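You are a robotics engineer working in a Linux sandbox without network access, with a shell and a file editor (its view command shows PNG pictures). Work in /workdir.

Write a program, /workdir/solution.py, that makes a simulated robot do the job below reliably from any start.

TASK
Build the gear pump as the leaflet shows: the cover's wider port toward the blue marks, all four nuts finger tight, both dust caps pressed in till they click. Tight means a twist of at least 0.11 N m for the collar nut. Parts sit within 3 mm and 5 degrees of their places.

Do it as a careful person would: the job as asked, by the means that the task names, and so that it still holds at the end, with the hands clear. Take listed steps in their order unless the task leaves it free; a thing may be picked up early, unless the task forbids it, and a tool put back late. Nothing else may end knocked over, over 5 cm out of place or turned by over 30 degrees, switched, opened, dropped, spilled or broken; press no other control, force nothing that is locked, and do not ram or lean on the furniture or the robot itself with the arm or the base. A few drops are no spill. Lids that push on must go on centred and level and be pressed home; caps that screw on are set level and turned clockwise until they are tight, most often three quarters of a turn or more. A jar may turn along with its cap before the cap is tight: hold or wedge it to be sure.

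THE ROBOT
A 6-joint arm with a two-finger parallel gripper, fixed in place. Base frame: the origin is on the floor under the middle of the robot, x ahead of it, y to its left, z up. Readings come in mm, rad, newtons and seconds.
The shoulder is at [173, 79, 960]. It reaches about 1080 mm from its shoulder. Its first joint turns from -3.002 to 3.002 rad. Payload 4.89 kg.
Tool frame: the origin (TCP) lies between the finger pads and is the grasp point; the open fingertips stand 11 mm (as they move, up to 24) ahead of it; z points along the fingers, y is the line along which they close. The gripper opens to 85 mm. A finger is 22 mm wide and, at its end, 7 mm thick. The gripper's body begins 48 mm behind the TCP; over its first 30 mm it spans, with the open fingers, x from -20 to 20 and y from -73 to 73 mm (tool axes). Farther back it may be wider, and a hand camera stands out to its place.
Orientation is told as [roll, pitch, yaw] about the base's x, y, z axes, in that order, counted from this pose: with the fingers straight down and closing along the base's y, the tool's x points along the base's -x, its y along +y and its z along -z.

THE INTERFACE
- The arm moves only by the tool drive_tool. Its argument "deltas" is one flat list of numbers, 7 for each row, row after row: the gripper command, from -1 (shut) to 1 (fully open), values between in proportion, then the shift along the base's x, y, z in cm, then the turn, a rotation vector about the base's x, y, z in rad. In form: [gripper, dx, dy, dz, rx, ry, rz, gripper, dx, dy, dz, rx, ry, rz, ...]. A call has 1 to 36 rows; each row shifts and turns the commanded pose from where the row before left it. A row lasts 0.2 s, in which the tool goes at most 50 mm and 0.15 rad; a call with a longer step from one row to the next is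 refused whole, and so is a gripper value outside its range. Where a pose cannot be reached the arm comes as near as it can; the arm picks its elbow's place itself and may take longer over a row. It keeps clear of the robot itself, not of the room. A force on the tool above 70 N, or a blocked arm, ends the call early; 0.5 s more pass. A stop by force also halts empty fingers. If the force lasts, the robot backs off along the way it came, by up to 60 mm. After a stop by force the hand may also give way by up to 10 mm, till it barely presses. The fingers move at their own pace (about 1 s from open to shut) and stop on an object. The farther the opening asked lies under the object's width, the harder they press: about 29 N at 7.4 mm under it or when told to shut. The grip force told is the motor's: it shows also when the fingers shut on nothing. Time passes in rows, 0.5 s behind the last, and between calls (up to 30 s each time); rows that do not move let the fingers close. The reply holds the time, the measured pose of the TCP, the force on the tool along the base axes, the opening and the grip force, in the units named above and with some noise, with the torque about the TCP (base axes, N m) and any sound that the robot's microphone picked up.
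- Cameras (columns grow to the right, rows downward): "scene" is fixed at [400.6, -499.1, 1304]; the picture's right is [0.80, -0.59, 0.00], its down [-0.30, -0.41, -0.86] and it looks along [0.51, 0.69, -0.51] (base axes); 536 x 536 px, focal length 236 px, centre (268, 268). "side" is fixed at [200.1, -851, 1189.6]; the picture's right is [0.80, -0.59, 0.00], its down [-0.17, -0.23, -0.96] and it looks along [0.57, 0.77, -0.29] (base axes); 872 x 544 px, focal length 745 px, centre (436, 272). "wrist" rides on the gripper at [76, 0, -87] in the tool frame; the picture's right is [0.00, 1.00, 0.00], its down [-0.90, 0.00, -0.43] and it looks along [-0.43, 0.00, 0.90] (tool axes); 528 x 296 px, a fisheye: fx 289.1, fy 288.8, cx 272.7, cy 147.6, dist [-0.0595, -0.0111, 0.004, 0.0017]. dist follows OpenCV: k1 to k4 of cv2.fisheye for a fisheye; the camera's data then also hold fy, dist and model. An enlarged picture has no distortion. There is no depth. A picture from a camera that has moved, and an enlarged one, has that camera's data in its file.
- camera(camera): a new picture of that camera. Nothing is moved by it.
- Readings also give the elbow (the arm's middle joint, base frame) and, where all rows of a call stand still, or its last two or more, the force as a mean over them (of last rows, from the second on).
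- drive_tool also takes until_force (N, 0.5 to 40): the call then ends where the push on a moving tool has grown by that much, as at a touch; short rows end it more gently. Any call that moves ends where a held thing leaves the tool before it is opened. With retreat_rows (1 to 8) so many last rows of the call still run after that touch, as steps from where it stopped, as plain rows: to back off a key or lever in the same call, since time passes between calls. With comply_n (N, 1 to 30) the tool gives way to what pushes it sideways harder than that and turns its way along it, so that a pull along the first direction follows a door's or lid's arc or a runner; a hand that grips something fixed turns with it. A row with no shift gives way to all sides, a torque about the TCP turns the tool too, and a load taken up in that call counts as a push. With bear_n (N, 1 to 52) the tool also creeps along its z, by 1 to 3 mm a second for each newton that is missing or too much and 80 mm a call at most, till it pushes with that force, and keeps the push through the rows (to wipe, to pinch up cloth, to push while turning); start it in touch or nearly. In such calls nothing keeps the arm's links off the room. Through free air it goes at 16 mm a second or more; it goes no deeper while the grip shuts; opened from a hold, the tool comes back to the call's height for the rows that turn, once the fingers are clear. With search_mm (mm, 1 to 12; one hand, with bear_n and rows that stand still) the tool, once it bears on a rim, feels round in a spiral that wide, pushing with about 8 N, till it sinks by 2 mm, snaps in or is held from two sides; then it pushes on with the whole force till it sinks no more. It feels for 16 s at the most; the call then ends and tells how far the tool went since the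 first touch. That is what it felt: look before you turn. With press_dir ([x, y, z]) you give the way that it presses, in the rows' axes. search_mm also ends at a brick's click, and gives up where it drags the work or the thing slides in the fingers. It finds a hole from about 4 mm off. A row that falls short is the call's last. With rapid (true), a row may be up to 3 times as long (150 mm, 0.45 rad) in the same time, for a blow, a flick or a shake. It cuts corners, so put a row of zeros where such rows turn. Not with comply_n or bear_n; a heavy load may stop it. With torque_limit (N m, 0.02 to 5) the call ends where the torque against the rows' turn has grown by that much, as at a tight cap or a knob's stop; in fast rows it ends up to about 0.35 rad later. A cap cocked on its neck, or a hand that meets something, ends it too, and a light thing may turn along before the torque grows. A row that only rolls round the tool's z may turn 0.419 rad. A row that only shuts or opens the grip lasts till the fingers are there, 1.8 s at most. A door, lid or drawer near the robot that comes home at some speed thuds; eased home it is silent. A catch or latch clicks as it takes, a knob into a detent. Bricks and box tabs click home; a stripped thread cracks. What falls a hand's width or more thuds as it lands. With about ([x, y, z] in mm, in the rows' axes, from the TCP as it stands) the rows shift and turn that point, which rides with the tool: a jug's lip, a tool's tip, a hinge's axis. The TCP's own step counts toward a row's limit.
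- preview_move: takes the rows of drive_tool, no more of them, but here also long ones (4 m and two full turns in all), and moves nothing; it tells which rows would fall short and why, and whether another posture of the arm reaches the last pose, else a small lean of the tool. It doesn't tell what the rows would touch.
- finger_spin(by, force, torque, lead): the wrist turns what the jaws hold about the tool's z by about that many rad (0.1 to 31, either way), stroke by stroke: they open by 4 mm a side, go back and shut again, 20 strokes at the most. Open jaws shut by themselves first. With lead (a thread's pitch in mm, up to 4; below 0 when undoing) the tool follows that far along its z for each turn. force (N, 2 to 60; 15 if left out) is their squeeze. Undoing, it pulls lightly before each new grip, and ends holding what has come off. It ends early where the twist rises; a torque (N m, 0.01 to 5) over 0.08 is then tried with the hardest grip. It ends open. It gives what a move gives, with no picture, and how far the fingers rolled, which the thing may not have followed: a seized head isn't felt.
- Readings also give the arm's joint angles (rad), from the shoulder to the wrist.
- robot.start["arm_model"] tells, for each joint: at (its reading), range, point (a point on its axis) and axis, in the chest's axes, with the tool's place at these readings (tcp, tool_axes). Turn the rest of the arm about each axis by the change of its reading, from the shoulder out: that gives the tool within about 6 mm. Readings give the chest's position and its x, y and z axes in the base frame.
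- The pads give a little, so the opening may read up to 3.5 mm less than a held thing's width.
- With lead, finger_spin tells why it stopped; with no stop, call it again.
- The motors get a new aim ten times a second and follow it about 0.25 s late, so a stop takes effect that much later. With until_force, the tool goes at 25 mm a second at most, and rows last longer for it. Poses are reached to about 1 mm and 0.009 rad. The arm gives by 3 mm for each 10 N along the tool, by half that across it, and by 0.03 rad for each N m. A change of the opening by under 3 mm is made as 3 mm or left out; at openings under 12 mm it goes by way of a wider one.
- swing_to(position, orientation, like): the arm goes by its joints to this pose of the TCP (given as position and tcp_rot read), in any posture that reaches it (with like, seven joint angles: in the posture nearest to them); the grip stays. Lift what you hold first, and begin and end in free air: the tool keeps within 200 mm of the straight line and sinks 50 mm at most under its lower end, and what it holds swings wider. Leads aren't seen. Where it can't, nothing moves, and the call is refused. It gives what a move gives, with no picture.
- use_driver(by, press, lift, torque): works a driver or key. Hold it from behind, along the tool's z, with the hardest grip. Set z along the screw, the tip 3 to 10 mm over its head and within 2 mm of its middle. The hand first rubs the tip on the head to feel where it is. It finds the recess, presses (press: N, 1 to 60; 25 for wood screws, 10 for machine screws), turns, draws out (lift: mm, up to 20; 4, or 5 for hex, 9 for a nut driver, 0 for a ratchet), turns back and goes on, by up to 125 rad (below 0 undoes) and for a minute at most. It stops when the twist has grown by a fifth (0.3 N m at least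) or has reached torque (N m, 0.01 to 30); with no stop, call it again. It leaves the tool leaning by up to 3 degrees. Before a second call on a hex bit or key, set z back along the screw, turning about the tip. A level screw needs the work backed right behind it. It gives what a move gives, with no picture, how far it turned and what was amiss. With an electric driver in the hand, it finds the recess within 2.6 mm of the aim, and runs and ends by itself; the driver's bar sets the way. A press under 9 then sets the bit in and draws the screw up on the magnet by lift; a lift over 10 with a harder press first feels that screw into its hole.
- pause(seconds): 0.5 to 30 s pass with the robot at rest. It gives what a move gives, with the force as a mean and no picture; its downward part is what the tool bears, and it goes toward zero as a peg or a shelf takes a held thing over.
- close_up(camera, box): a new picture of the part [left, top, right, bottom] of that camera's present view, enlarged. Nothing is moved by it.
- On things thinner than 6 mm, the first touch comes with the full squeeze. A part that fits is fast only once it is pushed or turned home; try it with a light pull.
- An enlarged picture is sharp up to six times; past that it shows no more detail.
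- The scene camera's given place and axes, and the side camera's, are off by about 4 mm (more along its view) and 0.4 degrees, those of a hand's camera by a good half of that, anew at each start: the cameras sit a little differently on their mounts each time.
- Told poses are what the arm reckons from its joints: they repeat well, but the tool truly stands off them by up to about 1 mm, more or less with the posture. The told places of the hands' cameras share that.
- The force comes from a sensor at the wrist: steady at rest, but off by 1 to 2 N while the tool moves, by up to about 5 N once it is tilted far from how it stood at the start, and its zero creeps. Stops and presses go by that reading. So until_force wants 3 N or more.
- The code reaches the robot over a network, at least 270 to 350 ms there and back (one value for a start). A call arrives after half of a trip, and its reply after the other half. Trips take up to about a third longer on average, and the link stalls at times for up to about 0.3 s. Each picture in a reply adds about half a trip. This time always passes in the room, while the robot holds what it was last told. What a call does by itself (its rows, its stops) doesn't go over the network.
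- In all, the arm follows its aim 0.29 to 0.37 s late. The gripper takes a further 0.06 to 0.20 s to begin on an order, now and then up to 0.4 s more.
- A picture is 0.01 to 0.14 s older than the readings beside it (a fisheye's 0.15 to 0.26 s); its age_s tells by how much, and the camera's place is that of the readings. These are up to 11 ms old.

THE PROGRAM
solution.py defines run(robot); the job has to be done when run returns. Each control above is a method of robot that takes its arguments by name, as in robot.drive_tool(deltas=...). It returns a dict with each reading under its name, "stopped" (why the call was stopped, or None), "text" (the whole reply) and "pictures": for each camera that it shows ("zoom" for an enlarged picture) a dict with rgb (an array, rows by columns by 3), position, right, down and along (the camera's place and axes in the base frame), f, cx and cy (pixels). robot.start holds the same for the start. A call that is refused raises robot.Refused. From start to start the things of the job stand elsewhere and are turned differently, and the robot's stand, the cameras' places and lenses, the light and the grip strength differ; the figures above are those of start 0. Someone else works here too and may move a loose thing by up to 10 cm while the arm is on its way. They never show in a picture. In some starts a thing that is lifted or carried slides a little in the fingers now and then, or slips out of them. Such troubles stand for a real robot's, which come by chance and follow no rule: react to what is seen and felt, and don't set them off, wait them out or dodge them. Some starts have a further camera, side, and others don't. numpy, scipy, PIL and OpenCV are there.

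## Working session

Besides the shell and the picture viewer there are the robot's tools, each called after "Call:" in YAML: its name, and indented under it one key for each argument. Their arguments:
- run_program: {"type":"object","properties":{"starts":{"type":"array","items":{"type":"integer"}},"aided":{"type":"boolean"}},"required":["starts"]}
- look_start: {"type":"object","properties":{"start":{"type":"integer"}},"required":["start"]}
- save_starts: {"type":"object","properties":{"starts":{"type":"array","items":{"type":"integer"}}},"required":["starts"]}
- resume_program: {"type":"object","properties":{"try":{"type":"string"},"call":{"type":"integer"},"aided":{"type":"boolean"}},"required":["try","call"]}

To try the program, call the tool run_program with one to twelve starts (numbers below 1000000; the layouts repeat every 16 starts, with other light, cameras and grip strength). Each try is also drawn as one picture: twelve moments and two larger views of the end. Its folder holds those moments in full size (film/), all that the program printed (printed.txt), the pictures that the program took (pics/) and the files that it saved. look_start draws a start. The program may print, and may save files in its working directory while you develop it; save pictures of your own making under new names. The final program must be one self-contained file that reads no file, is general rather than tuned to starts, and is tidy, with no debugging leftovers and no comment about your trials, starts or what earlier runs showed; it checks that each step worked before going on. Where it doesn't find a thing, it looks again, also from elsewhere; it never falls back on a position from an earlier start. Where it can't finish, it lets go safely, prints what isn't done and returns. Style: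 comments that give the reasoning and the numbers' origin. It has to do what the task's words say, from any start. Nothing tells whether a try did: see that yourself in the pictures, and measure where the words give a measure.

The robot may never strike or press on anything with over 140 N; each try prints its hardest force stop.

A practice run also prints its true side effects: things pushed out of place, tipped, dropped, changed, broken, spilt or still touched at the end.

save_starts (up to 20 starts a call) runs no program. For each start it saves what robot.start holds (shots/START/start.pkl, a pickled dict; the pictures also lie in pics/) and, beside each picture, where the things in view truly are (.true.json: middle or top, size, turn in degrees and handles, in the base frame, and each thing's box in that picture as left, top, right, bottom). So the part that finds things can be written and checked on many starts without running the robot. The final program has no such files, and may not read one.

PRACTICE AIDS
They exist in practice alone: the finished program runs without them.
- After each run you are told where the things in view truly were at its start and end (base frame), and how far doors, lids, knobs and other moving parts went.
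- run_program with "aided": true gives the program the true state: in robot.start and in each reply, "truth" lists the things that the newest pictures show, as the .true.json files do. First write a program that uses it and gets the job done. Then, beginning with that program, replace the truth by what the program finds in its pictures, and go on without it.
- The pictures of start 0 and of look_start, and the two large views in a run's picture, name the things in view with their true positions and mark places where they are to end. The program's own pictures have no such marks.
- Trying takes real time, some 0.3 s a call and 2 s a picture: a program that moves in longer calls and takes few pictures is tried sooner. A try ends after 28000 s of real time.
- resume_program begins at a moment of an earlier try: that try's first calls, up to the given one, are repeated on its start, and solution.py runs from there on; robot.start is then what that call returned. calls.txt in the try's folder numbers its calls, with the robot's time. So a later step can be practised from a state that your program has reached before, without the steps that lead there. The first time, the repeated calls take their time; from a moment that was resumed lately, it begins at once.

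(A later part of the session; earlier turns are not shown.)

```bash
cd /workdir && cat src/i_build.py src/z_run.py; cat dev/e9.py dev/x_dbg.py; cat dev/lib.py; cat dev/tv.sh
```

```text
# ------------------------------------------------------------------------------------- the pump

# The leaflet's steps: the part, and the place of its foot in the pump's frame (a cap's in the cover's).
STEPS = [(PIN, DOWEL, 0, -14.2), (PIN, -DOWEL, 0, -14.2), (DRIVE, BORE, 0, -32.7), (IDLER, -BORE, 0, -12.7),
         (THICK, 0, 0, 0), (CENTRE, 0, 0, 20), (NARROW, BORE, 0, 30), (NARROW, -BORE, 0, 30), (THIN, 0, 0, 30),
         (COVER, 0, 0, 40), *[(NUT, x, y, 63.7) for x, y in STUDS],
         (BLUE_CAP, WIDE_PORT, 0, 15.2), (RED_CAP, NARROW_PORT, 0, 15.2)]
# How far over its seat a part rests until it is screwed or pressed home.
PERCH = {NUT: 7.5, BLUE_CAP: 1.7, RED_CAP: 1.7}
PITCH = 1.25  # of the M8 studs
TIGHT = 0.2  # N m: the 0.11 asked for, with room for the sensor's drift and the thread's own drag


def sits(thing, seat, rise):
    """Whether the thing is seen on its seat or up to `rise` over it, to within 2 mm."""
    return thing.support > 0.55 and -2 < thing.frame[2, 3] - seat[2, 3] < rise + 2


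class Builder(Handler):
    """Follows the leaflet, and finds its way back to it after a trouble."""

    @property
    def cover(self):
        return next(thing for thing in self.built if thing.kind is COVER)

    def wanted(self):
        kinds = [step[0] for step in STEPS[len(self.built):]]
        return {step[0]: kinds.count(step[0]) for step in STEPS}

    def locate(self, kind, seat):
        """The loose part of that kind nearest to its seat, as it is seen from close by."""
        for thing in sorted(self.loose, key=lambda t: (t.kind is not kind, length(t.middle - seat[:3, 3]))):
            if thing.kind in alike(kind):
                thing = self.look(thing)
                if thing.kind is kind:
                    return thing
        raise Missing(f"no {kind.name} is to be seen")

    def seat(self, kind, place):
        """Where the part is to sit; a gear so turned that it meshes with its mate."""
        yaw = 0.0
        if kind in CAPS:
            return self.cover.frame @ pose(place)
        if kind is NARROW:  # taken across its teeth, each of the pair turns the hand by a quarter of a tooth
            yaw = TOOTH / 4
        if kind is IDLER or (kind is NARROW and self.built[-1].kind is NARROW):
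            yaw = TOOTH / 2 - heading((inverse(self.fixture.frame) @ self.built[-1].frame)[:3, 0])
        return self.fixture.frame @ pose(place, turn(Z * yaw))

    def on_seat(self, kind, seat, views, heights):
        """The part as it best fits the pictures at one of these heights over its seat, at any turn."""
        turns = (0,) if kind in PLATES else yaws(kind, "standing", 1.6)
        spread = [0.3, 0.3, 1.5, 0.01, 0.01, 0.005 if kind in PLATES else 0.08 * bool(kind.period)]
        found = [fit(kind.shape, seat @ pose(Z * height, turn(Z * yaw)), views, spread, self.solids())
                 for height in heights for yaw in turns]
        frame, support = max(found, key=lambda item: item[1])
        return Thing(kind, frame, support=support)

    def confirm(self, kind, seat, heights):
        """The part, which the hand has just left, as it is seen on the pump."""
        views = [self.arm.picture(carry(seat, kind.shape.middle), kind.shape.radius + 10)]
        thing = self.on_seat(kind, seat, views, heights)
        if not sits(thing, seat, max(heights)):  # a single picture may take a shift for a rise
            thing = self.on_seat(kind, seat, views + [self.view_of(Thing(kind, seat), views[0])], heights)
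        if not sits(thing, seat, max(heights)):
            raise Trouble(f"the {kind.name} is not seen on its seat", thing)
        return thing

    def over_studs(self, seat):
        """How far over its seat a part hangs before it is lowered."""
        return self.fixture.top + 12 - seat[2, 3]

    def insert(self, target):
        """Lower the held part onto its seat, or as far as it goes unscrewed and unpressed."""
        arm, kind = self.arm, self.held.kind
        rest = shifted(target, Z * PERCH.get(kind, 0))

        def short():
            if (arm.tool @ self.held.frame)[2, 3] > rest[2, 3] + 1.5:
                self.check_held()  # it may only have slid
            return (arm.tool @ self.held.frame)[2, 3] - rest[2, 3] > 2

        self.bring(target, self.over_studs(target))
        self.lower(rest[:3, 3] - Z * 2.5, 5 if kind in PERCH else 10)
        if short() and kind.period == TOOTH:  # its teeth may stand on its mate's
            for angle in (0.16, -0.16, 0):
                turned = nudged(rest, np.r_[0, 0, 0, Z * angle], rest[:3, 3]) @ inverse(self.held.frame)
                arm.go(shifted(turned, Z * (arm.tool[2, 3] - turned[2, 3])), swing=0.04, rest=2, bear_n=6)
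        if short():  # feel round for the hole
            arm.go(arm.aim, rest=2, bear_n=14, search_mm=3)
        if short():
            raise Trouble(f"the {kind.name} does not go down to its seat")

    def place(self, kind, seat):
        """Fetch the part, by way of a free spot if it cannot be built in as it lies, and set it in."""
        for _ in range(6):
            thing, rise = self.locate(kind, seat), max(self.over_studs(seat), 35)
            plan = thing.rest == "standing" and self.plan(thing, upright_grips(kind), likes(kind, seat), rise)
            if plan and self.sticks(thing):
                self.take(plan)
                self.insert(plan.target)
                if kind is NUT:  # start the thread while the fingers still hold the nut level
                    self.turn_nut(8)
                else:
                    self.let_go(35)
                return self.confirm(kind, plan.target, np.arange(PERCH.get(kind, 0), -1, -2.5))
            self.shift(thing)
        raise Trouble(f"the {kind.name} does not come to stand where it can be taken")

    def turn_nut(self, *angles):
        """Turn the nut between the fingers clockwise by each angle, and leave it.  True once it is tight."""
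        arm = self.arm
        tight = any(arm.spin(by=angle, lead=PITCH, torque=TIGHT) for angle in angles)
        self.let_go(35)
        # The strokes may have left the wrist near its end stop.
        arm.go(arm.aim @ pose(axes=turn(-Z * arm.reply["joint angles"][6] / 2)))
        return tight

    def screw_down(self, nut, seat):
        """Turn a nut that is on its stud until it is tight on the cover."""
        for _ in range(4):
            seen = inverse(seat) @ nut.frame
            nut.frame = seat @ pose(Z * seen[2, 3], turn(Z * heading(seen[:3, 0])))
            plan = self.plan(nut, upright_grips(NUT), likes(NUT, nut.frame), 0)
            if not plan:
                raise Trouble("the hand does not get at a nut on its stud")
            self.reach_round(nut, plan.source, plan.grip, 4)
            # The thread takes six turns, and a call ends after a minute, in which it makes under three.
            tight = self.turn_nut(31, 31, 31)
            nut = self.confirm(NUT, seat, (0, 2.5, 5, 7.5))
            if tight and nut.frame[2, 3] < seat[2, 3] + 1.5:
                return nut
        raise Trouble("a nut does not come down tight on the cover")

    def press_home(self, cap, seat):
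        """Press on a cap with the shut fingers until it clicks."""
        arm, tips = self.arm, pose(Z * fingertip(0))
        top = carry(seat, Z * cap.shape.height)
        self.travel(pose(top + Z * (15 + tips[2, 3]), hand_axes(heading(arm.aim[:3, 1]) - np.pi / 2)), opening=0)
        arm.heard.clear()
        free = arm.force[2]
        # The arm gives about 0.5 mm to the newton.  Push fits take 45 N at the most.
        for push in range(2, 34, 2):
            self.move(self.aimed(tips, top - Z * push), stride=3, rest=2)
            if arm.heard or arm.force[2] - free > 50:
                break
        self.move(shifted(arm.aim, -Z * 2), rest=2)
        left = (arm.tool @ tips)[2, 3] - top[2]
        self.move(self.aimed(tips, top + Z * 35), stride=10, rest=1)
        # With no click under 50 N, it is home only if it clicked as it was set in.
        if not arm.heard and left > 0.7:
            raise Trouble(f"the {cap.kind.name} does not click; it stands {left:.1f} mm proud")
        return self.confirm(cap.kind, seat, (0,))

    def take_stock(self, kind, seat, troubles):
        """Look for what is missing after a trouble.  Returns the part if it has come to rest on its seat."""
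        def missing(kind):
            return sum(thing.kind is kind for thing in self.loose) < self.wanted()[kind]

        lost = self.get_clear() or troubles[-1].thing
        if troubles[-1].thing in self.loose:
            self.loose.remove(troubles[-1].thing)
        place = lost.middle if lost else self.arm.tool[:3, 3]
        if length((place - seat[:3, 3])[:2]) < 60:
            guess = Thing(kind, seat)
            first = self.view_of(guess)
            thing = self.on_seat(kind, seat, [first, self.view_of(guess, first)], np.arange(0, 16, 2.5))
            if sits(thing, seat, PERCH.get(kind, 0)):
                return thing
        if len(troubles) % 4 == 0:  # more than that one part may be off
            self.survey(self.wanted())
        if lost and missing(lost.kind) and self.seek(lost.kind, place, 170):
            return None
        if missing(kind) and not self.seek(kind, self.fixture.middle, 600):
            self.survey(self.wanted())
        return None

    def prepare(self, kind):
        """Look the pump over whenever its top has changed."""
        if self.built and self.built[-1].kind in PLATES:
            self.remember_pump()
        if kind is BLUE_CAP:  # the ports go with the cover, which has 0.7 mm of play on the studs
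            self.cover.frame = fit(COVER.shape, self.seat(COVER, 40 * Z), self.remember_pump(),
                                   [0.7, 0.7, 0, 0, 0, 0.01], self.solids(self.cover))[0]

    def do_step(self, kind, place, troubles):
        """One step of the leaflet; after a trouble with it, first take stock."""
        self.setbacks = len(troubles)
        if not troubles:
            self.tried.clear()
            self.prepare(kind)
        seat = self.seat(kind, place)
        thing = (troubles and self.take_stock(kind, seat, troubles)) or self.place(kind, seat)
        if kind is NUT:
            thing = self.screw_down(thing, seat)
        if kind in CAPS:
            thing = self.press_home(thing, seat)
        self.built.append(thing)

    def persist(self, job, name):
        """Try a job until it is done, telling it its troubles so far.  Four vain searches are enough."""
        troubles = []
        while len(troubles) < 14 and sum(isinstance(trouble, Missing) for trouble in troubles) < 4:
            try:
                return job(troubles)
            # A picture that shows too little may also leave a fit with nothing to work on.
            except (Trouble, self.robot.Refused, ValueError, IndexError, cv2.error) as error:
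                troubles.append(error if isinstance(error, Trouble) else Trouble(repr(error)))
                print(f"Trouble with the {name}: {troubles[-1]}.")
        raise troubles[-1]

    def build(self):
        self.persist(lambda _: self.survey(self.wanted()), "first survey")
        for kind, *place in STEPS:
            self.persist(functools.partial(self.do_step, kind, place), kind.name)

    def retire(self):
        """End with empty fingers, well over everything."""
        try:
            self.get_clear()
        except Trouble:
            self.arm.go(self.arm.aim, opening=self.arm.opening + 7, rest=2)
        self.arm.go(*self.within_reach([shifted(self.arm.aim, Z * max(0, BENCH + 260 - self.arm.aim[2, 3]))]))


def run(robot):
    builder = Builder(robot)
    try:
        builder.build()
        print("The pump is built: the nuts are tight and the caps are home.")
    except (Trouble, robot.Refused) as trouble:
        left = ", ".join(step[0].name for step in STEPS[len(builder.built):])
        print(f"Stopped: {trouble}.  Not built in: {left}.")
    builder.retire()
STATES=[]
_do=Builder.do_step
def _do2(self,kind,place,trouble):
    if trouble: tr('TROUBLE',trouble[-1])
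    else: STATES.append(state(self))
    tr('STEP',len(self.built),kind.name)
    return _do(self,kind,place,trouble)
Builder.do_step=_do2
_survey=Cell.survey
def _survey2(self,w):
    tr('SURVEY'); _survey(self,w); have=collections.Counter(t.kind for t in self.loose)
    m=[k.name for k in collections.Counter(w)-have]; tr('SURVEYED missing',m)
    if m or self.surveys>1: print(' survey',self.surveys,'missing',m)
Cell.survey=_survey2
_seek=Cell.seek
def _seek2(self,kind,p,reach):
    tr('SEEK',kind.name,p,reach); n=len(OUT); t0=time.process_time()
    SEEKS.append(dict(kind=kind.name,place=p,reach=reach,first=n,now=[(id(t),t.kind.name,t.frame) for t in self.solids()],memory=[(v.index,[(id(t),t.kind.name,t.frame) for t in ts]) for v,ts in self.memory],state=state(self))); KEEP.extend(self.solids())
    r=_seek(self,kind,p,reach); SEEKS[-1]['last']=len(OUT); t=self.loose[-1] if r else None
    SEEKS[-1]['found']=r and (t.frame,t.rest,t.edges)
    tr('SOUGHT%d'%(len(SEEKS)-1),'%.0fs'%(time.process_time()-t0),r and (t.rest,t.middle.round().tolist(),'z',t.frame[:3,2].round(2).tolist(),round(float(t.support),2)))
    if not r or t.rest=='askew': print('  seek%d'%(len(SEEKS)-1),kind.name,r and ((inverse(self.fixture.frame)@np.r_[t.middle,1])[:3].round().tolist(),'up %.2f'%t.frame[2,2],round(float(t.support),2)))
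    return r
Cell.seek=_seek2; SEEKS=[]; KEEP=[]
for _n in ('plan_any','plan_push'):
    def _mk(n,f):
        def g(self,thing):
            t0=time.process_time(); p=f(self,thing)
            tr(' '+n,thing.kind.name,'%.1fs'%(time.process_time()-t0),p and (('cost %.1f gap %.1f w %.1f z'%(p.grip.cost,p.gap,p.grip.width),(p.source@p.grip.frame)[:3,2].round(2).tolist()) if n=='plan_any' else (p[0][:3,3].round().tolist(),p[0][:3,2].round(2).tolist(),(p[1]-p[0])[:3,3].round().tolist())))
            if n=='plan_push': print('  push',thing.kind.name,bool(p))
            return p
        return g
    setattr(Handler,_n,_mk(_n,getattr(Handler,_n)))
def finish(c):
    t0=time.process_time()
    try:
        c.build(); print('BUILT')
    except Trouble as e: print('STOPPED',e,len(c.built))
    except Exception: traceback.print_exc(); print('CRASH',traceback.format_exc()[-600:])
    try: c.retire()
    finally: dump(start=c.robot.start,states=STATES,seeks=SEEKS,**state(c))
    print(' '.join('%.1f/%.2f'%((inverse(c.fixture.frame)@t.frame)[2,3]-s[3]-40*(s[0] in CAPS),t.support) for t,s in zip(c.built,STEPS)),'cpu %.0f'%(time.process_time()-t0))
def run(robot): finish(spied(robot))
import pickle,time,collections,traceback
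np.set_printoptions(suppress=True,precision=2,linewidth=170)
OUT=[]; FITS=[]; TR=open('trace.txt','w'); CALLS=[0]
def tr(*a): print(*a,file=TR,flush=True)
_zoom=Arm.zoom
def _zoom2(self,box):
    v=_zoom(self,box); v.index=len(OUT)
    p=dict(v.picture); p['rgb']=cv2.imencode('.png',v.rgb)[1]
    OUT.append(dict(pic=p,tool=self.tool,mount=self.mount,w=self.opening,t=self.reply['time_s'],call=CALLS[0])); return v
Arm.zoom=_zoom2
def dump(**kw): pickle.dump(dict(views=OUT,fits=FITS,**kw),open('out.pkl','wb'))
def extra(r): return [l for l in r['text'].split('\n') if l.split(':')[0] not in ('time_s','position','tcp_rot','ft_force','wrist_torque','gripper_width','gripper_force','joint angles','elbow','chest position','chest axes',"joints allow a turn about the tool's z of")]
class Spy:
    def __init__(s,robot): s.r=robot; s.start=robot.start; s.Refused=robot.Refused; s.arm=None
    def __getattr__(s,name):
        f=getattr(s.r,name)
        def g(**k):
            CALLS[0]+=1; r=f(**k)
            if name not in ('close_up','camera'):
                a=s.arm; T=pose(r['position'],Rotation.from_euler('xyz',r['tcp_rot']).as_matrix()@FINGERS_DOWN)
                opts={x:y for x,y in k.items() if x!='deltas'}
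                tr('  #%d t%.0f'%(CALLS[0],r['time_s']),name[:6],len(k.get('deltas',[]))//7,opts or '','p',T[:3,3].round(1),'d',(T[:3,3]-a.aim[:3,3]).round(1),'r',(1000*turn_vector(T@inverse(a.aim))).round().astype(int),'F',np.round(r['ft_force'],1),'T',np.round(r['wrist_torque'],2),'w',r['gripper_width'],r['gripper_force'],(r['stopped'] or '')[:50],[l for l in extra(r) if not l.startswith(('mean f','stopped'))] or '')
            return r
        return g
_fit=fit
def fit(shape,frame,views,spread,solids=(),*a,**k):
    import sys
    who=sys._getframe(1).f_code.co_name
    f,s=_fit(shape,frame,views,spread,solids,*a,**k)
    if who not in ('recognise','calibrate','<listcomp>','on_seat','fitted'):
        R=views[0].tool[:3,:3]; name=[q.name for q in KINDS if q.shape is shape][0]
        FITS.append(dict(who=who,kind=name,prior=frame,frame=f,view=views[0].index,support=s,solids=[(t.kind.name,t.frame) for t in solids]))
        tr(' fit%d'%(len(FITS)-1),who,name,'s %.2f'%s,'d(tool)',(R.T@(carry(f,shape.middle)-carry(frame,shape.middle))).round(2),'r',(1000*R.T@turn_vector(f@inverse(frame))).round().astype(int))
    return f,s
_rec=recognise
def recognise(kind,rest,frame,views,reach,solids):
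    import sys
    t=_rec(kind,rest,frame,views,reach,solids)
    if sys._getframe(1).f_code.co_name=='<genexpr>':
        FITS.append(dict(who='look',kind=kind.name,prior=frame,frame=t.frame,view=views[0].index,support=t.support,solids=[(q.kind.name,q.frame) for q in solids]))
        tr(' fit%d'%(len(FITS)-1),'look',kind.name,rest,'s %.2f'%t.support,'like %.2f'%likeness(t,views,solids),'at',t.middle.round(1),'d',(t.middle-carry(frame,kind.shape.middle)).round(1))
    return t
_os=Builder.on_seat
def _os2(self,kind,seat,views,heights):
    t=_os(self,kind,seat,views,heights)
    FITS.append(dict(who='on_seat',kind=kind.name,prior=seat,frame=t.frame,view=views[0].index,support=t.support,solids=[(q.kind.name,q.frame) for q in self.solids()]))
    tr(' fit%d'%(len(FITS)-1),'on_seat',kind.name,'s %.2f'%t.support,'d',(inverse(seat)@t.frame)[:3,3].round(1),'r',(1000*turn_vector(inverse(seat)@t.frame)).round().astype(int))
    return t
Builder.on_seat=_os2
_plan=Handler.plan
def _plan2(self,thing,grips,targets,*a):
    t0=time.process_time(); p=_plan(self,thing,grips,targets,*a)
    tr(' plan',thing.kind.name,'%.1fs'%(time.process_time()-t0),p and ('cost %.1f gap %.1f w %.1f z'%(p.grip.cost,p.gap,p.grip.width),p.grip.frame[:3,2].round(2).tolist(),'swivel %.2f %.2f'%(self.arm.kinematics.swivel(p.source@p.grip.frame),self.arm.kinematics.swivel(p.target@p.grip.frame)),'to',p.target[:3,3].round().tolist()))
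    return p
Handler.plan=_plan2
ALL=collections.Counter({PIN:2,DRIVE:1,IDLER:1,THICK:1,THIN:1,CENTRE:1,COVER:1,NARROW:2,NUT:4,BLUE_CAP:1,RED_CAP:1})
KINDS=[*ALL,RACK,FIXTURE]
def pack(ts): return [(t.kind.name,t.frame,t.rest,t.support) for t in ts]
def state(c): return dict(mount=c.arm.mount,fixture=c.fixture and c.fixture.frame,rack=c.rack and c.rack.frame,clutter=c.clutter,bench=c.bench,loose=pack(c.loose),built=pack(c.built),call=CALLS[0])
def spied(robot):
    s=Spy(robot); c=Builder(s); s.arm=c.arm; return c
def restore(c,st,start):
    K={k.name:k for k in KINDS}
    c.arm.mount=st['mount']; c.fixture=Thing(FIXTURE,st['fixture']); c.rack=Thing(RACK,st['rack']); c.clutter=st['clutter']; c.bench=st['bench']
    c.loose=[Thing(K[a],*b) for a,*b in st['loose']]; c.built=[Thing(K[a],*b) for a,*b in st['built']]
def resumed(robot,run,call):
    o=pickle.load(open('/workdir/runs/%s/out.pkl'%run,'rb')); st=[s for s in o['states'] if s['call']==call][-1]
    now=robot.start; s=Spy(robot); s.start=o['start']; c=Builder(s); s.arm=c.arm; restore(c,st,o['start']); CALLS[0]=call
    c.arm.read(now); c.arm.aim=c.arm.tool; c.arm.asked=c.arm.opening
    if 'held' in st:
        k=STEPS[len(c.built)][0]; c.held=Thing(k,st['held']); c.arm.asked=max(0,k.width-8)
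    return c,st
import sys,glob,pickle,time
import numpy as np
np.set_printoptions(suppress=True,precision=2,linewidth=170)
sys.path.insert(0,'/workdir/dev')
exec(compile(''.join(open(f).read() for f in sorted(glob.glob('/workdir/src/[a-y]_*.py'))),'sol','exec'))
from mont import mont
def told(pic): return pose(pic['position'],np.array([pic['right'],pic['down'],pic['along']]).T)
def draw(view,items,gamma=0.7,up=1,solids=()):
    im=(255*(view.rgb/255.)**gamma).astype(np.uint8)
    if up!=1: im=cv2.resize(im,None,fx=up,fy=up,interpolation=cv2.INTER_CUBIC)
    for shape,fr in items:
        for u in view.outline(shape,fr,solids)[1]:
            cv2.circle(im,tuple(int(round(x*16)) for x in (u+0.5)*up-0.5),12,(255,0,255),-1,cv2.LINE_AA,4)
    return im
import collections
ALL=collections.Counter({PIN:2,DRIVE:1,IDLER:1,THICK:1,THIN:1,CENTRE:1,COVER:1,NARROW:2,NUT:4,BLUE_CAP:1,RED_CAP:1})
NAMES={'dowel pin':PIN,'drive gear':DRIVE,'idler gear':IDLER,'thick gear housing':THICK,'thin gear housing':THIN,'centre plate':CENTRE,'pump cover':COVER,'narrow gear':NARROW,'collar nut':NUT,'inlet dust cap':BLUE_CAP,'outlet dust cap':RED_CAP}
KINDS={k.name:k for k in [*ALL,RACK,FIXTURE]}
def load(run):
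    o=pickle.load(open(glob.glob(f'/workdir/runs/{run}*/out.pkl')[0],'rb')); return o
def view(o,i,mount=None):
    e=o['views'][i]; p=dict(e['pic']); p['rgb']=cv2.imdecode(p['rgb'],1)
    v=View(p,e['tool'],o['mount'] if mount is None else mount,hand_boxes(e['w'])[:-3]); v.index=i; return v
def survey_views(o):
    r=[]
    for i,e in enumerate(o['views']):
        if e['tool'][2,3]<1110: break
        r.append(view(o,i))
    return r
def crop(v,items,at,r=40,size=260,solids=()):
    h=r*v.scale(at); c=v.project(at); k=size/(2*h)
    A=np.array([[k,0,size/2-k*c[0]],[0,k,size/2-k*c[1]]])
    im=cv2.warpAffine((255*(v.rgb/255.)**0.7).astype(np.uint8),A,(size,size),flags=cv2.INTER_CUBIC)
    for shape,fr in items:
        for u in v.outline(shape,fr,solids)[1]:
            cv2.circle(im,tuple(int(round(x*16)) for x in A@np.r_[u,1]),10,(255,0,255),-1,cv2.LINE_AA,4)
    return im
def all_truth(s):
    from truth import truth
    T={}
    for k in (s%16,s%16+16,s):
        for t in truth(k): T[(t['name'],tuple(t['centre']))]=t
    return list(T.values())
class FakeRobot:
    def __init__(s,o): s.start=o['start']
def fake_cell(o):
    c=Cell(FakeRobot(o)); c.arm.mount=o['mount']
    c.fixture=Thing(FIXTURE,o['fixture']) if o['fixture'] is not None else None
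    return c
def solids_of(f): return [Thing(KINDS[n],fr) for n,fr in f['solids']]
def show_fits(run,idx,size=330,prior=False,cols=4):
    o=load(run); ims=[];lab=[]
    for i in idx:
        f=o['fits'][i]; v=view(o,f['view'],o['views'][f['view']]['mount']); k=KINDS[f['kind']]; fr=f['prior'] if prior else f['frame']
        ims.append(crop(v,[(k.shape,fr)],carry(fr,k.shape.middle),k.shape.radius+12,size,solids_of(f))); lab.append('%d %s %s %.2f'%(i,f['who'],k.name,f['support']))
    mont(ims,min(cols,len(ims)),labels=lab)
def builder(o,st=None):
    c=Builder(FakeRobot(o)); st=st or o
    c.arm.mount=st['mount']; c.fixture=Thing(FIXTURE,st['fixture']); c.rack=Thing(RACK,st['rack']); c.clutter=st['clutter']; c.bench=st['bench']
    c.loose=[Thing(KINDS[a],*b) for a,*b in st['loose']]; c.built=[Thing(KINDS[a],*b) for a,*b in st['built']]
    return c
def bench_map(c,extra=(),box=(500,1200,-500,400),k=1.0):
    x0,x1,y0,y1=box; im=np.full((int((x1-x0)*k),int((y1-y0)*k),3),255,np.uint8)
    px=lambda p:np.round(np.c_[y1-p[:,1],x1-p[:,0]]*k).astype(np.int32)
    yy,xx=np.mgrid[:im.shape[0],:im.shape[1]]; P=np.dstack([x1-yy/k,y1-xx/k]); ce=c.grid.cells(P); im[c.bench[ce[...,1],ce[...,0]]>0]=(215,240,215)
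    for b in sorted(c.clutter+[b for t in c.solids() for b in t.blocks],key=lambda b:b[:,2].max()):
        col=cv2.applyColorMap(np.uint8([[np.clip((b[:,2].max()-740)/150*255,0,255)]]),cv2.COLORMAP_JET)[0,0][::-1].tolist()
        cv2.fillConvexPoly(im,cv2.convexHull(px(b)),col)
    for r in (900,1000): cv2.circle(im,tuple(px(c.arm.foot[None])[0].tolist()),int(r*k),(0,0,0),1)
    for p in extra:
        for u in px(p): cv2.circle(im,tuple(u.tolist()),1,(255,0,255),-1)
    return im
#!/bin/bash
# tv.sh RUN : short trace
grep -v '^  #' /workdir/runs/$1*/trace.txt | grep -v ' fitted ' | awk '/^SEEK/{s=1;print;next} /^SOUGHT/{s=0} !s{print}' | cut -c1-170
```

```bash
cd /workdir && ls runs/030_start111 runs/030_start115 runs/030_start115/pics; cat runs/030_start111/printed.txt; tail -5 runs/030_start111/calls.txt; tail -60 runs/030_start111/trace.txt | cut -c1-220; cat runs/030_start115/printed.txt
```

```text
runs/030_start111:
calls.txt
film
film.png
pics
printed.txt
solution.py
trace.txt

runs/030_start115:
calls.txt
film
film.png
out.pkl
pics
printed.txt
solution.py
trace.txt

runs/030_start115/pics:
000_scene.json
000_scene.png
000_side.json
000_side.png
000_wrist.json
000_wrist.png
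Trouble with the dowel pin: the dowel pin did not come up: stopped in row 8: the held thing left the tool; the commanded pose is now the measured one.
  seek0 dowel pin False
  seek1 dowel pin False
 survey 2 missing []
208 517.1 s drive_tool
209 519.8 s drive_tool
210 526.9 s drive_tool
211 527.2 s close_up
212 528.8 s drive_tool
  #141 t353 drive_ 13  p [ 547.2  389.8 1133.9] d [-0.5 -0.1  0.5] r [ 2 -5 -1] F [-0.4  0.7  0.5] T [-0.08 -0.03 -0.01] w 0.0 19.2  
  #144 t357 drive_ 13  p [ 669.4  138.6 1133.2] d [ 0.6 -0.3 -0.2] r [ 0  2 -2] F [-0.5  1.4  0.7] T [-0.17 -0.04 -0.01] w 0.0 19.3  
  #147 t362 drive_ 13  p [ 668.1 -139.5 1132.9] d [-0.6  0.3 -0.5] r [0 0 5] F [-1.1  1.9  0.4] T [-0.27 -0.13  0.  ] w 0.0 19.9  
  #150 t366 drive_ 13  p [ 547.3 -390.7 1133.5] d [-0.1  0.   0.1] r [ 1 -2 -4] F [0.1 1.5 0.2] T [-0.19  0.04  0.  ] w 0.0 19.6  
  #153 t371 drive_ 13  p [ 548.8 -649.2 1141.2] d [-0.2  0.3 -0.1] r [-1  2  0] F [-0.1  1.2  0.6] T [-0.14  0.01 -0.01] w 0.0 19.6  
  #156 t376 drive_ 14  p [ 750.9 -429.2 1141.3] d [ 0.2 -0.5  0. ] r [-4  3 -7] F [-0.8  1.5  0.9] T [-0.2  -0.09  0.  ] w 0.0 19.2  
  #159 t381 drive_ 14  p [ 859.2 -150.1 1141.3] d [ 0.3 -0.1  0. ] r [ 4  3 -2] F [-0.2  0.9  0.6] T [-0.11  0.   -0.02] w 0.0 19.0  
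  #162 t386 drive_ 14  p [ 859.4  149.1 1141.6] d [0.4 0.  0.3] r [-4  1  0] F [0.1 1.1 0.3] T [-0.14  0.03 -0.01] w 0.0 19.5  
  #165 t390 drive_ 14  p [ 750.8  427.8 1141.4] d [-0.1 -0.1  0.1] r [ 3 -4  0] F [-0.8  1.6  0.4] T [-0.2  -0.09 -0.01] w 0.0 19.9  
  #168 t395 drive_ 14  p [ 549.1  649.  1141. ] d [-0.3  0.2 -0.2] r [ 0 -2  0] F [-0.1  0.8  0.7] T [-0.11  0.   -0.01] w 0.0 19.1  
SURVEYED missing []
  #171 t430 drive_ 36  p [ 852.6 -226.7  878.7] d [ 0.3 -0.1  0.6] r [0 0 2] F [0.1 0.8 1.1] T [-0.11  0.02  0.01] w 0.0 19.9  
  #172 t431 drive_ 1  p [ 852.4 -226.5  878.3] d [0.1 0.1 0.2] r [0 0 2] F [0.2 1.  0.8] T [-0.12  0.04  0.01] w 0.0 19.0  
 fit2 look dowel pin standing s 0.87 like 0.80 at [ 847.6 -225.1  775.8] d [ 0.6 -0.3  0. ]
 plan dowel pin 0.4s ('cost 0.0 gap 5.0 w 8.0 z', [0.0, 0.0, -1.0], 'swivel 0.58 -0.05', 'to', [730.0, 36.0, 772.0])
  #174 t436 drive_ 11  p [ 847.3 -224.6  855.8] d [-0.2  0.4 -0.1] r [ 1 -2  0] F [-0.3  0.9  0.7] T [-0.11 -0.04  0.02] w 18.0 0.1  
 fit3 reach_round dowel pin s 0.94 d(tool) [-0.11  0.29 -0.01] r [0 0 0]
  #176 t438 drive_ 2  p [ 847.5 -224.5  846.1] d [-0.1  0.2  0.1] r [ 1 -2  0] F [-0.9  0.8  0.7] T [-0.11 -0.12  0.  ] w 18.0 0.0  
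  #177 t440 drive_ 8 {'until_force': 4} p [ 847.6 -224.7  815.9] d [ 0.   0.1 -0.1] r [ 1 -2  0] F [-0.3  1.4  0.3] T [-0.17 -0.03  0.03] w 18.0 0.0  
  #178 t442 drive_ 3  p [ 847.6 -224.7  816. ] d [0.  0.1 0. ] r [ 1 -2  0] F [-0.7  1.1  0.4] T [-0.15 -0.09  0.03] w 7.9 23.9  
  #179 t445 drive_ 8 {'until_force': 15} p [ 847.3 -224.5  861.4] d [-0.3  0.3  0.4] r [ 1 -2  0] F [-0.1  0.7 -0.2] T [-0.08  0.   -0.02] w 7.9 24.2  
  #180 t451 drive_ 23  p [730.   36.  945.6] d [-0.2  0.   0.3] r [0 2 2] F [-0.4  1.  -0.2] T [-0.12 -0.05  0.01] w 7.9 24.0  
 fit4 check_held dowel pin s 0.90 d(tool) [ 0.02 -0.01 -0.19] r [0 2 0]
  #182 t453 drive_ 2  p [730.   36.  945.6] d [-0.   0.   0.5] r [0 4 2] F [-0.6  0.9 -0.2] T [-0.1  -0.07  0.02] w 7.9 24.1  
  #183 t459 drive_ 28 {'until_force': 10} p [730.2  36.  843. ] d [-0.1  0.   2.7] r [ 0 -5  3] F [-0.6  0.4  7. ] T [-0.03  0.08  0.  ] w 7.9 23.9  
  #184 t462 drive_ 3  p [730.2  36.  843. ] d [-0.1  0.   2.7] r [ 0 -5  3] F [0.  0.4 1. ] T [-0.05  0.01  0.02] w 14.8 0.1  
  #185 t464 drive_ 6 {'until_force': 8} p [730.5  36.1 875.4] d [0.2 0.1 0.1] r [ 0 -5  3] F [-0.7  1.3  0.1] T [-0.18 -0.08 -0.01] w 14.8 0.0  
 fit5 on_seat dowel pin s 0.89 d [ 0.  -0.   0.8] r [-1  2  0]
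STEP 1 dowel pin
  #187 t469 drive_ 15  p [ 873.9 -262.9  877.8] d [-0.1 -0.5 -0.3] r [ 2 -1 -1] F [-0.1  1.7  0.5] T [-0.22  0.01  0.  ] w 14.8 0.0  
 fit6 look dowel pin standing s 0.89 like 0.80 at [ 868.8 -261.   775.9] d [ 0.1 -0.5  0. ]
 plan dowel pin 0.2s ('cost 0.0 gap 5.0 w 8.0 z', [0.0, 0.0, -1.0], 'swivel 0.09 0.05', 'to', [730.0, -36.0, 772.0])
  #189 t472 drive_ 6  p [ 869.1 -261.   855.5] d [ 0.3  0.1 -0.5] r [ 2  0 -2] F [-0.3  0.9  0.9] T [-0.12 -0.03  0.  ] w 17.6 0.0  
 fit7 reach_round dowel pin s 0.97 d(tool) [-0.09  0.18 -0.01] r [0 0 0]
  #191 t474 drive_ 2  p [ 869.1 -260.9  846. ] d [ 0.1 -0.1 -0. ] r [ 2  0 -2] F [-0.5  1.4  0.8] T [-0.19 -0.05  0.02] w 17.6 0.1  
  #192 t476 drive_ 7 {'until_force': 4} p [ 869.4 -260.9  815.8] d [ 0.4  0.  -0.2] r [ 2  0 -2] F [-0.5  1.2  0.7] T [-0.17 -0.06  0.02] w 17.6 0.0  
  #193 t478 drive_ 3  p [ 869.4 -260.9  815.9] d [ 0.4  0.  -0.1] r [ 2  0 -2] F [-0.8  1.2  0.9] T [-0.18 -0.12  0.02] w 7.9 23.8  
  #194 t481 drive_ 8 {'until_force': 15} p [ 868.9 -260.8  861.8] d [-0.1  0.1  0.8] r [ 2  0 -2] F [-0.1  0.3 -0.4] T [-0.02 -0.01 -0.02] w 7.9 23.6  
  #195 t486 drive_ 23  p [731.  -36.1 945.4] d [ 0.3 -0.1  0.3] r [0 2 3] F [-0.2  0.2  0.4] T [-0.01 -0.01  0.01] w 7.9 24.0  
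 fit8 check_held dowel pin s 0.96 d(tool) [ 0.02 -0.   -0.11] r [0 1 0]
  #197 t488 drive_ 2  p [731.  -36.1 945.3] d [ 0.3 -0.   0.3] r [0 3 3] F [0.1 0.1 0.6] T [0.   0.04 0.  ] w 7.9 24.1  
  #198 t495 drive_ 28 {'until_force': 10} p [730.9 -36.  843. ] d [ 0.  -0.   2.8] r [0 3 3] F [-1.4  0.8  7.9] T [-0.06  0.07  0.02] w 7.9 23.8  
  #199 t497 drive_ 3  p [730.9 -36.  843. ] d [ 0.  -0.   2.8] r [0 1 3] F [0.  0.7 1.4] T [-0.1   0.02  0.02] w 14.8 0.0  
  #200 t500 drive_ 6 {'until_force': 8} p [730.7 -36.  875.4] d [-0.2 -0.   0.2] r [0 1 3] F [-0.7  0.7  0.4] T [-0.08 -0.09 -0.01] w 14.8 0.1  
 fit9 on_seat dowel pin s 0.96 d [-0.  -0.  -0.1] r [0 0 0]
STEP 2 drive gear
  #202 t505 drive_ 14  p [ 541.6 -291.3  894.9] d [ 0.2 -0.2  0.1] r [-3 -1 -1] F [-0.1  1.5  1.1] T [-0.2   0.    0.01] w 14.8 0.1  
 fit10 look drive gear standing s 0.86 like 0.83 at [ 540.8 -290.6  779.6] d [ 0.1 -0.2  0. ]
 fit11 look drive gear inverted s 0.79 like 0.84 at [ 542.4 -291.6  779.7] d [ 1.7 -1.3  0.1]
 fit12 look idler gear standing s 0.65 like 0.93 at [ 547.1 -293.8  769.6] d [ 6.5 -3.4  0. ]
 fit13 look idler gear inverted s 0.75 like 0.81 at [ 542.4 -291.6  769.7] d [ 1.7 -1.3  0.1]
 plan drive gear 0.9s ('cost 0.9 gap 5.0 w 12.0 z', [-0.06, 0.0, -1.0], 'swivel -0.03 -1.59', 'to', [730.0, 13.0, 754.0])
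  #204 t510 drive_ 6  p [ 541.9 -291.1  868.8] d [-0.1  0.3 -0. ] r [-3 -1  1] F [-0.2  1.7  0.9] T [-0.23 -0.01  0.03] w 22.1 0.0  
 fit14 reach_round drive gear s 0.91 d(tool) [ 0.07 -0.26 -0.04] r [0 0 1]
  #206 t512 drive_ 2  p [ 541.7 -291.8  858.8] d [-0.1 -0.3 -0. ] r [-1 -2  2] F [-0.4  1.6  0.4] T [-0.23 -0.03  0.01] w 22.1 0.0  
  #207 t514 drive_ 8 {'until_force': 4} p [ 541.9 -291.6  824. ] d [ 0.1 -0.1 -0.3] r [-3 -1  2] F [-0.5  1.4  0.8] T [-0.18 -0.06  0.03] w 22.1 0.0  
  #208 t517 drive_ 3  p [ 541.9 -291.6  824.1] d [ 0.1 -0.1 -0.2] r [-3 -1  2] F [-0.5  1.4  0.7] T [-0.18 -0.07  0.03] w 12.0 20.2  
  #209 t520 drive_ 8 {'until_force': 15} p [ 541.6 -291.3  869.9] d [-0.2  0.2  0.6] r [-3 -1  2] F [-0.4  1.5 -0.9] T [-0.19 -0.04  0.02] w 12.0 20.4  
  #210 t527 drive_ 29  p [729.7  11.2 958.7] d [-0.4  0.   0.1] r [ 2 -4  0] F [-0.4  0.2 -0.9] T [-0.03 -0.05  0.01] w 12.0 20.5  
 fit15 check_held drive gear s 0.85 d(tool) [ 0.05  0.03 -0.04] r [-1  2  0]
Trouble with the first survey: the fixture is not to be seen.
Trouble with the first survey: the fixture is not to be seen.
Trouble with the first survey: the fixture is not to be seen.
Trouble with the first survey: the fixture is not to be seen.
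STOPPED the fixture is not to be seen 0
 cpu 3
```

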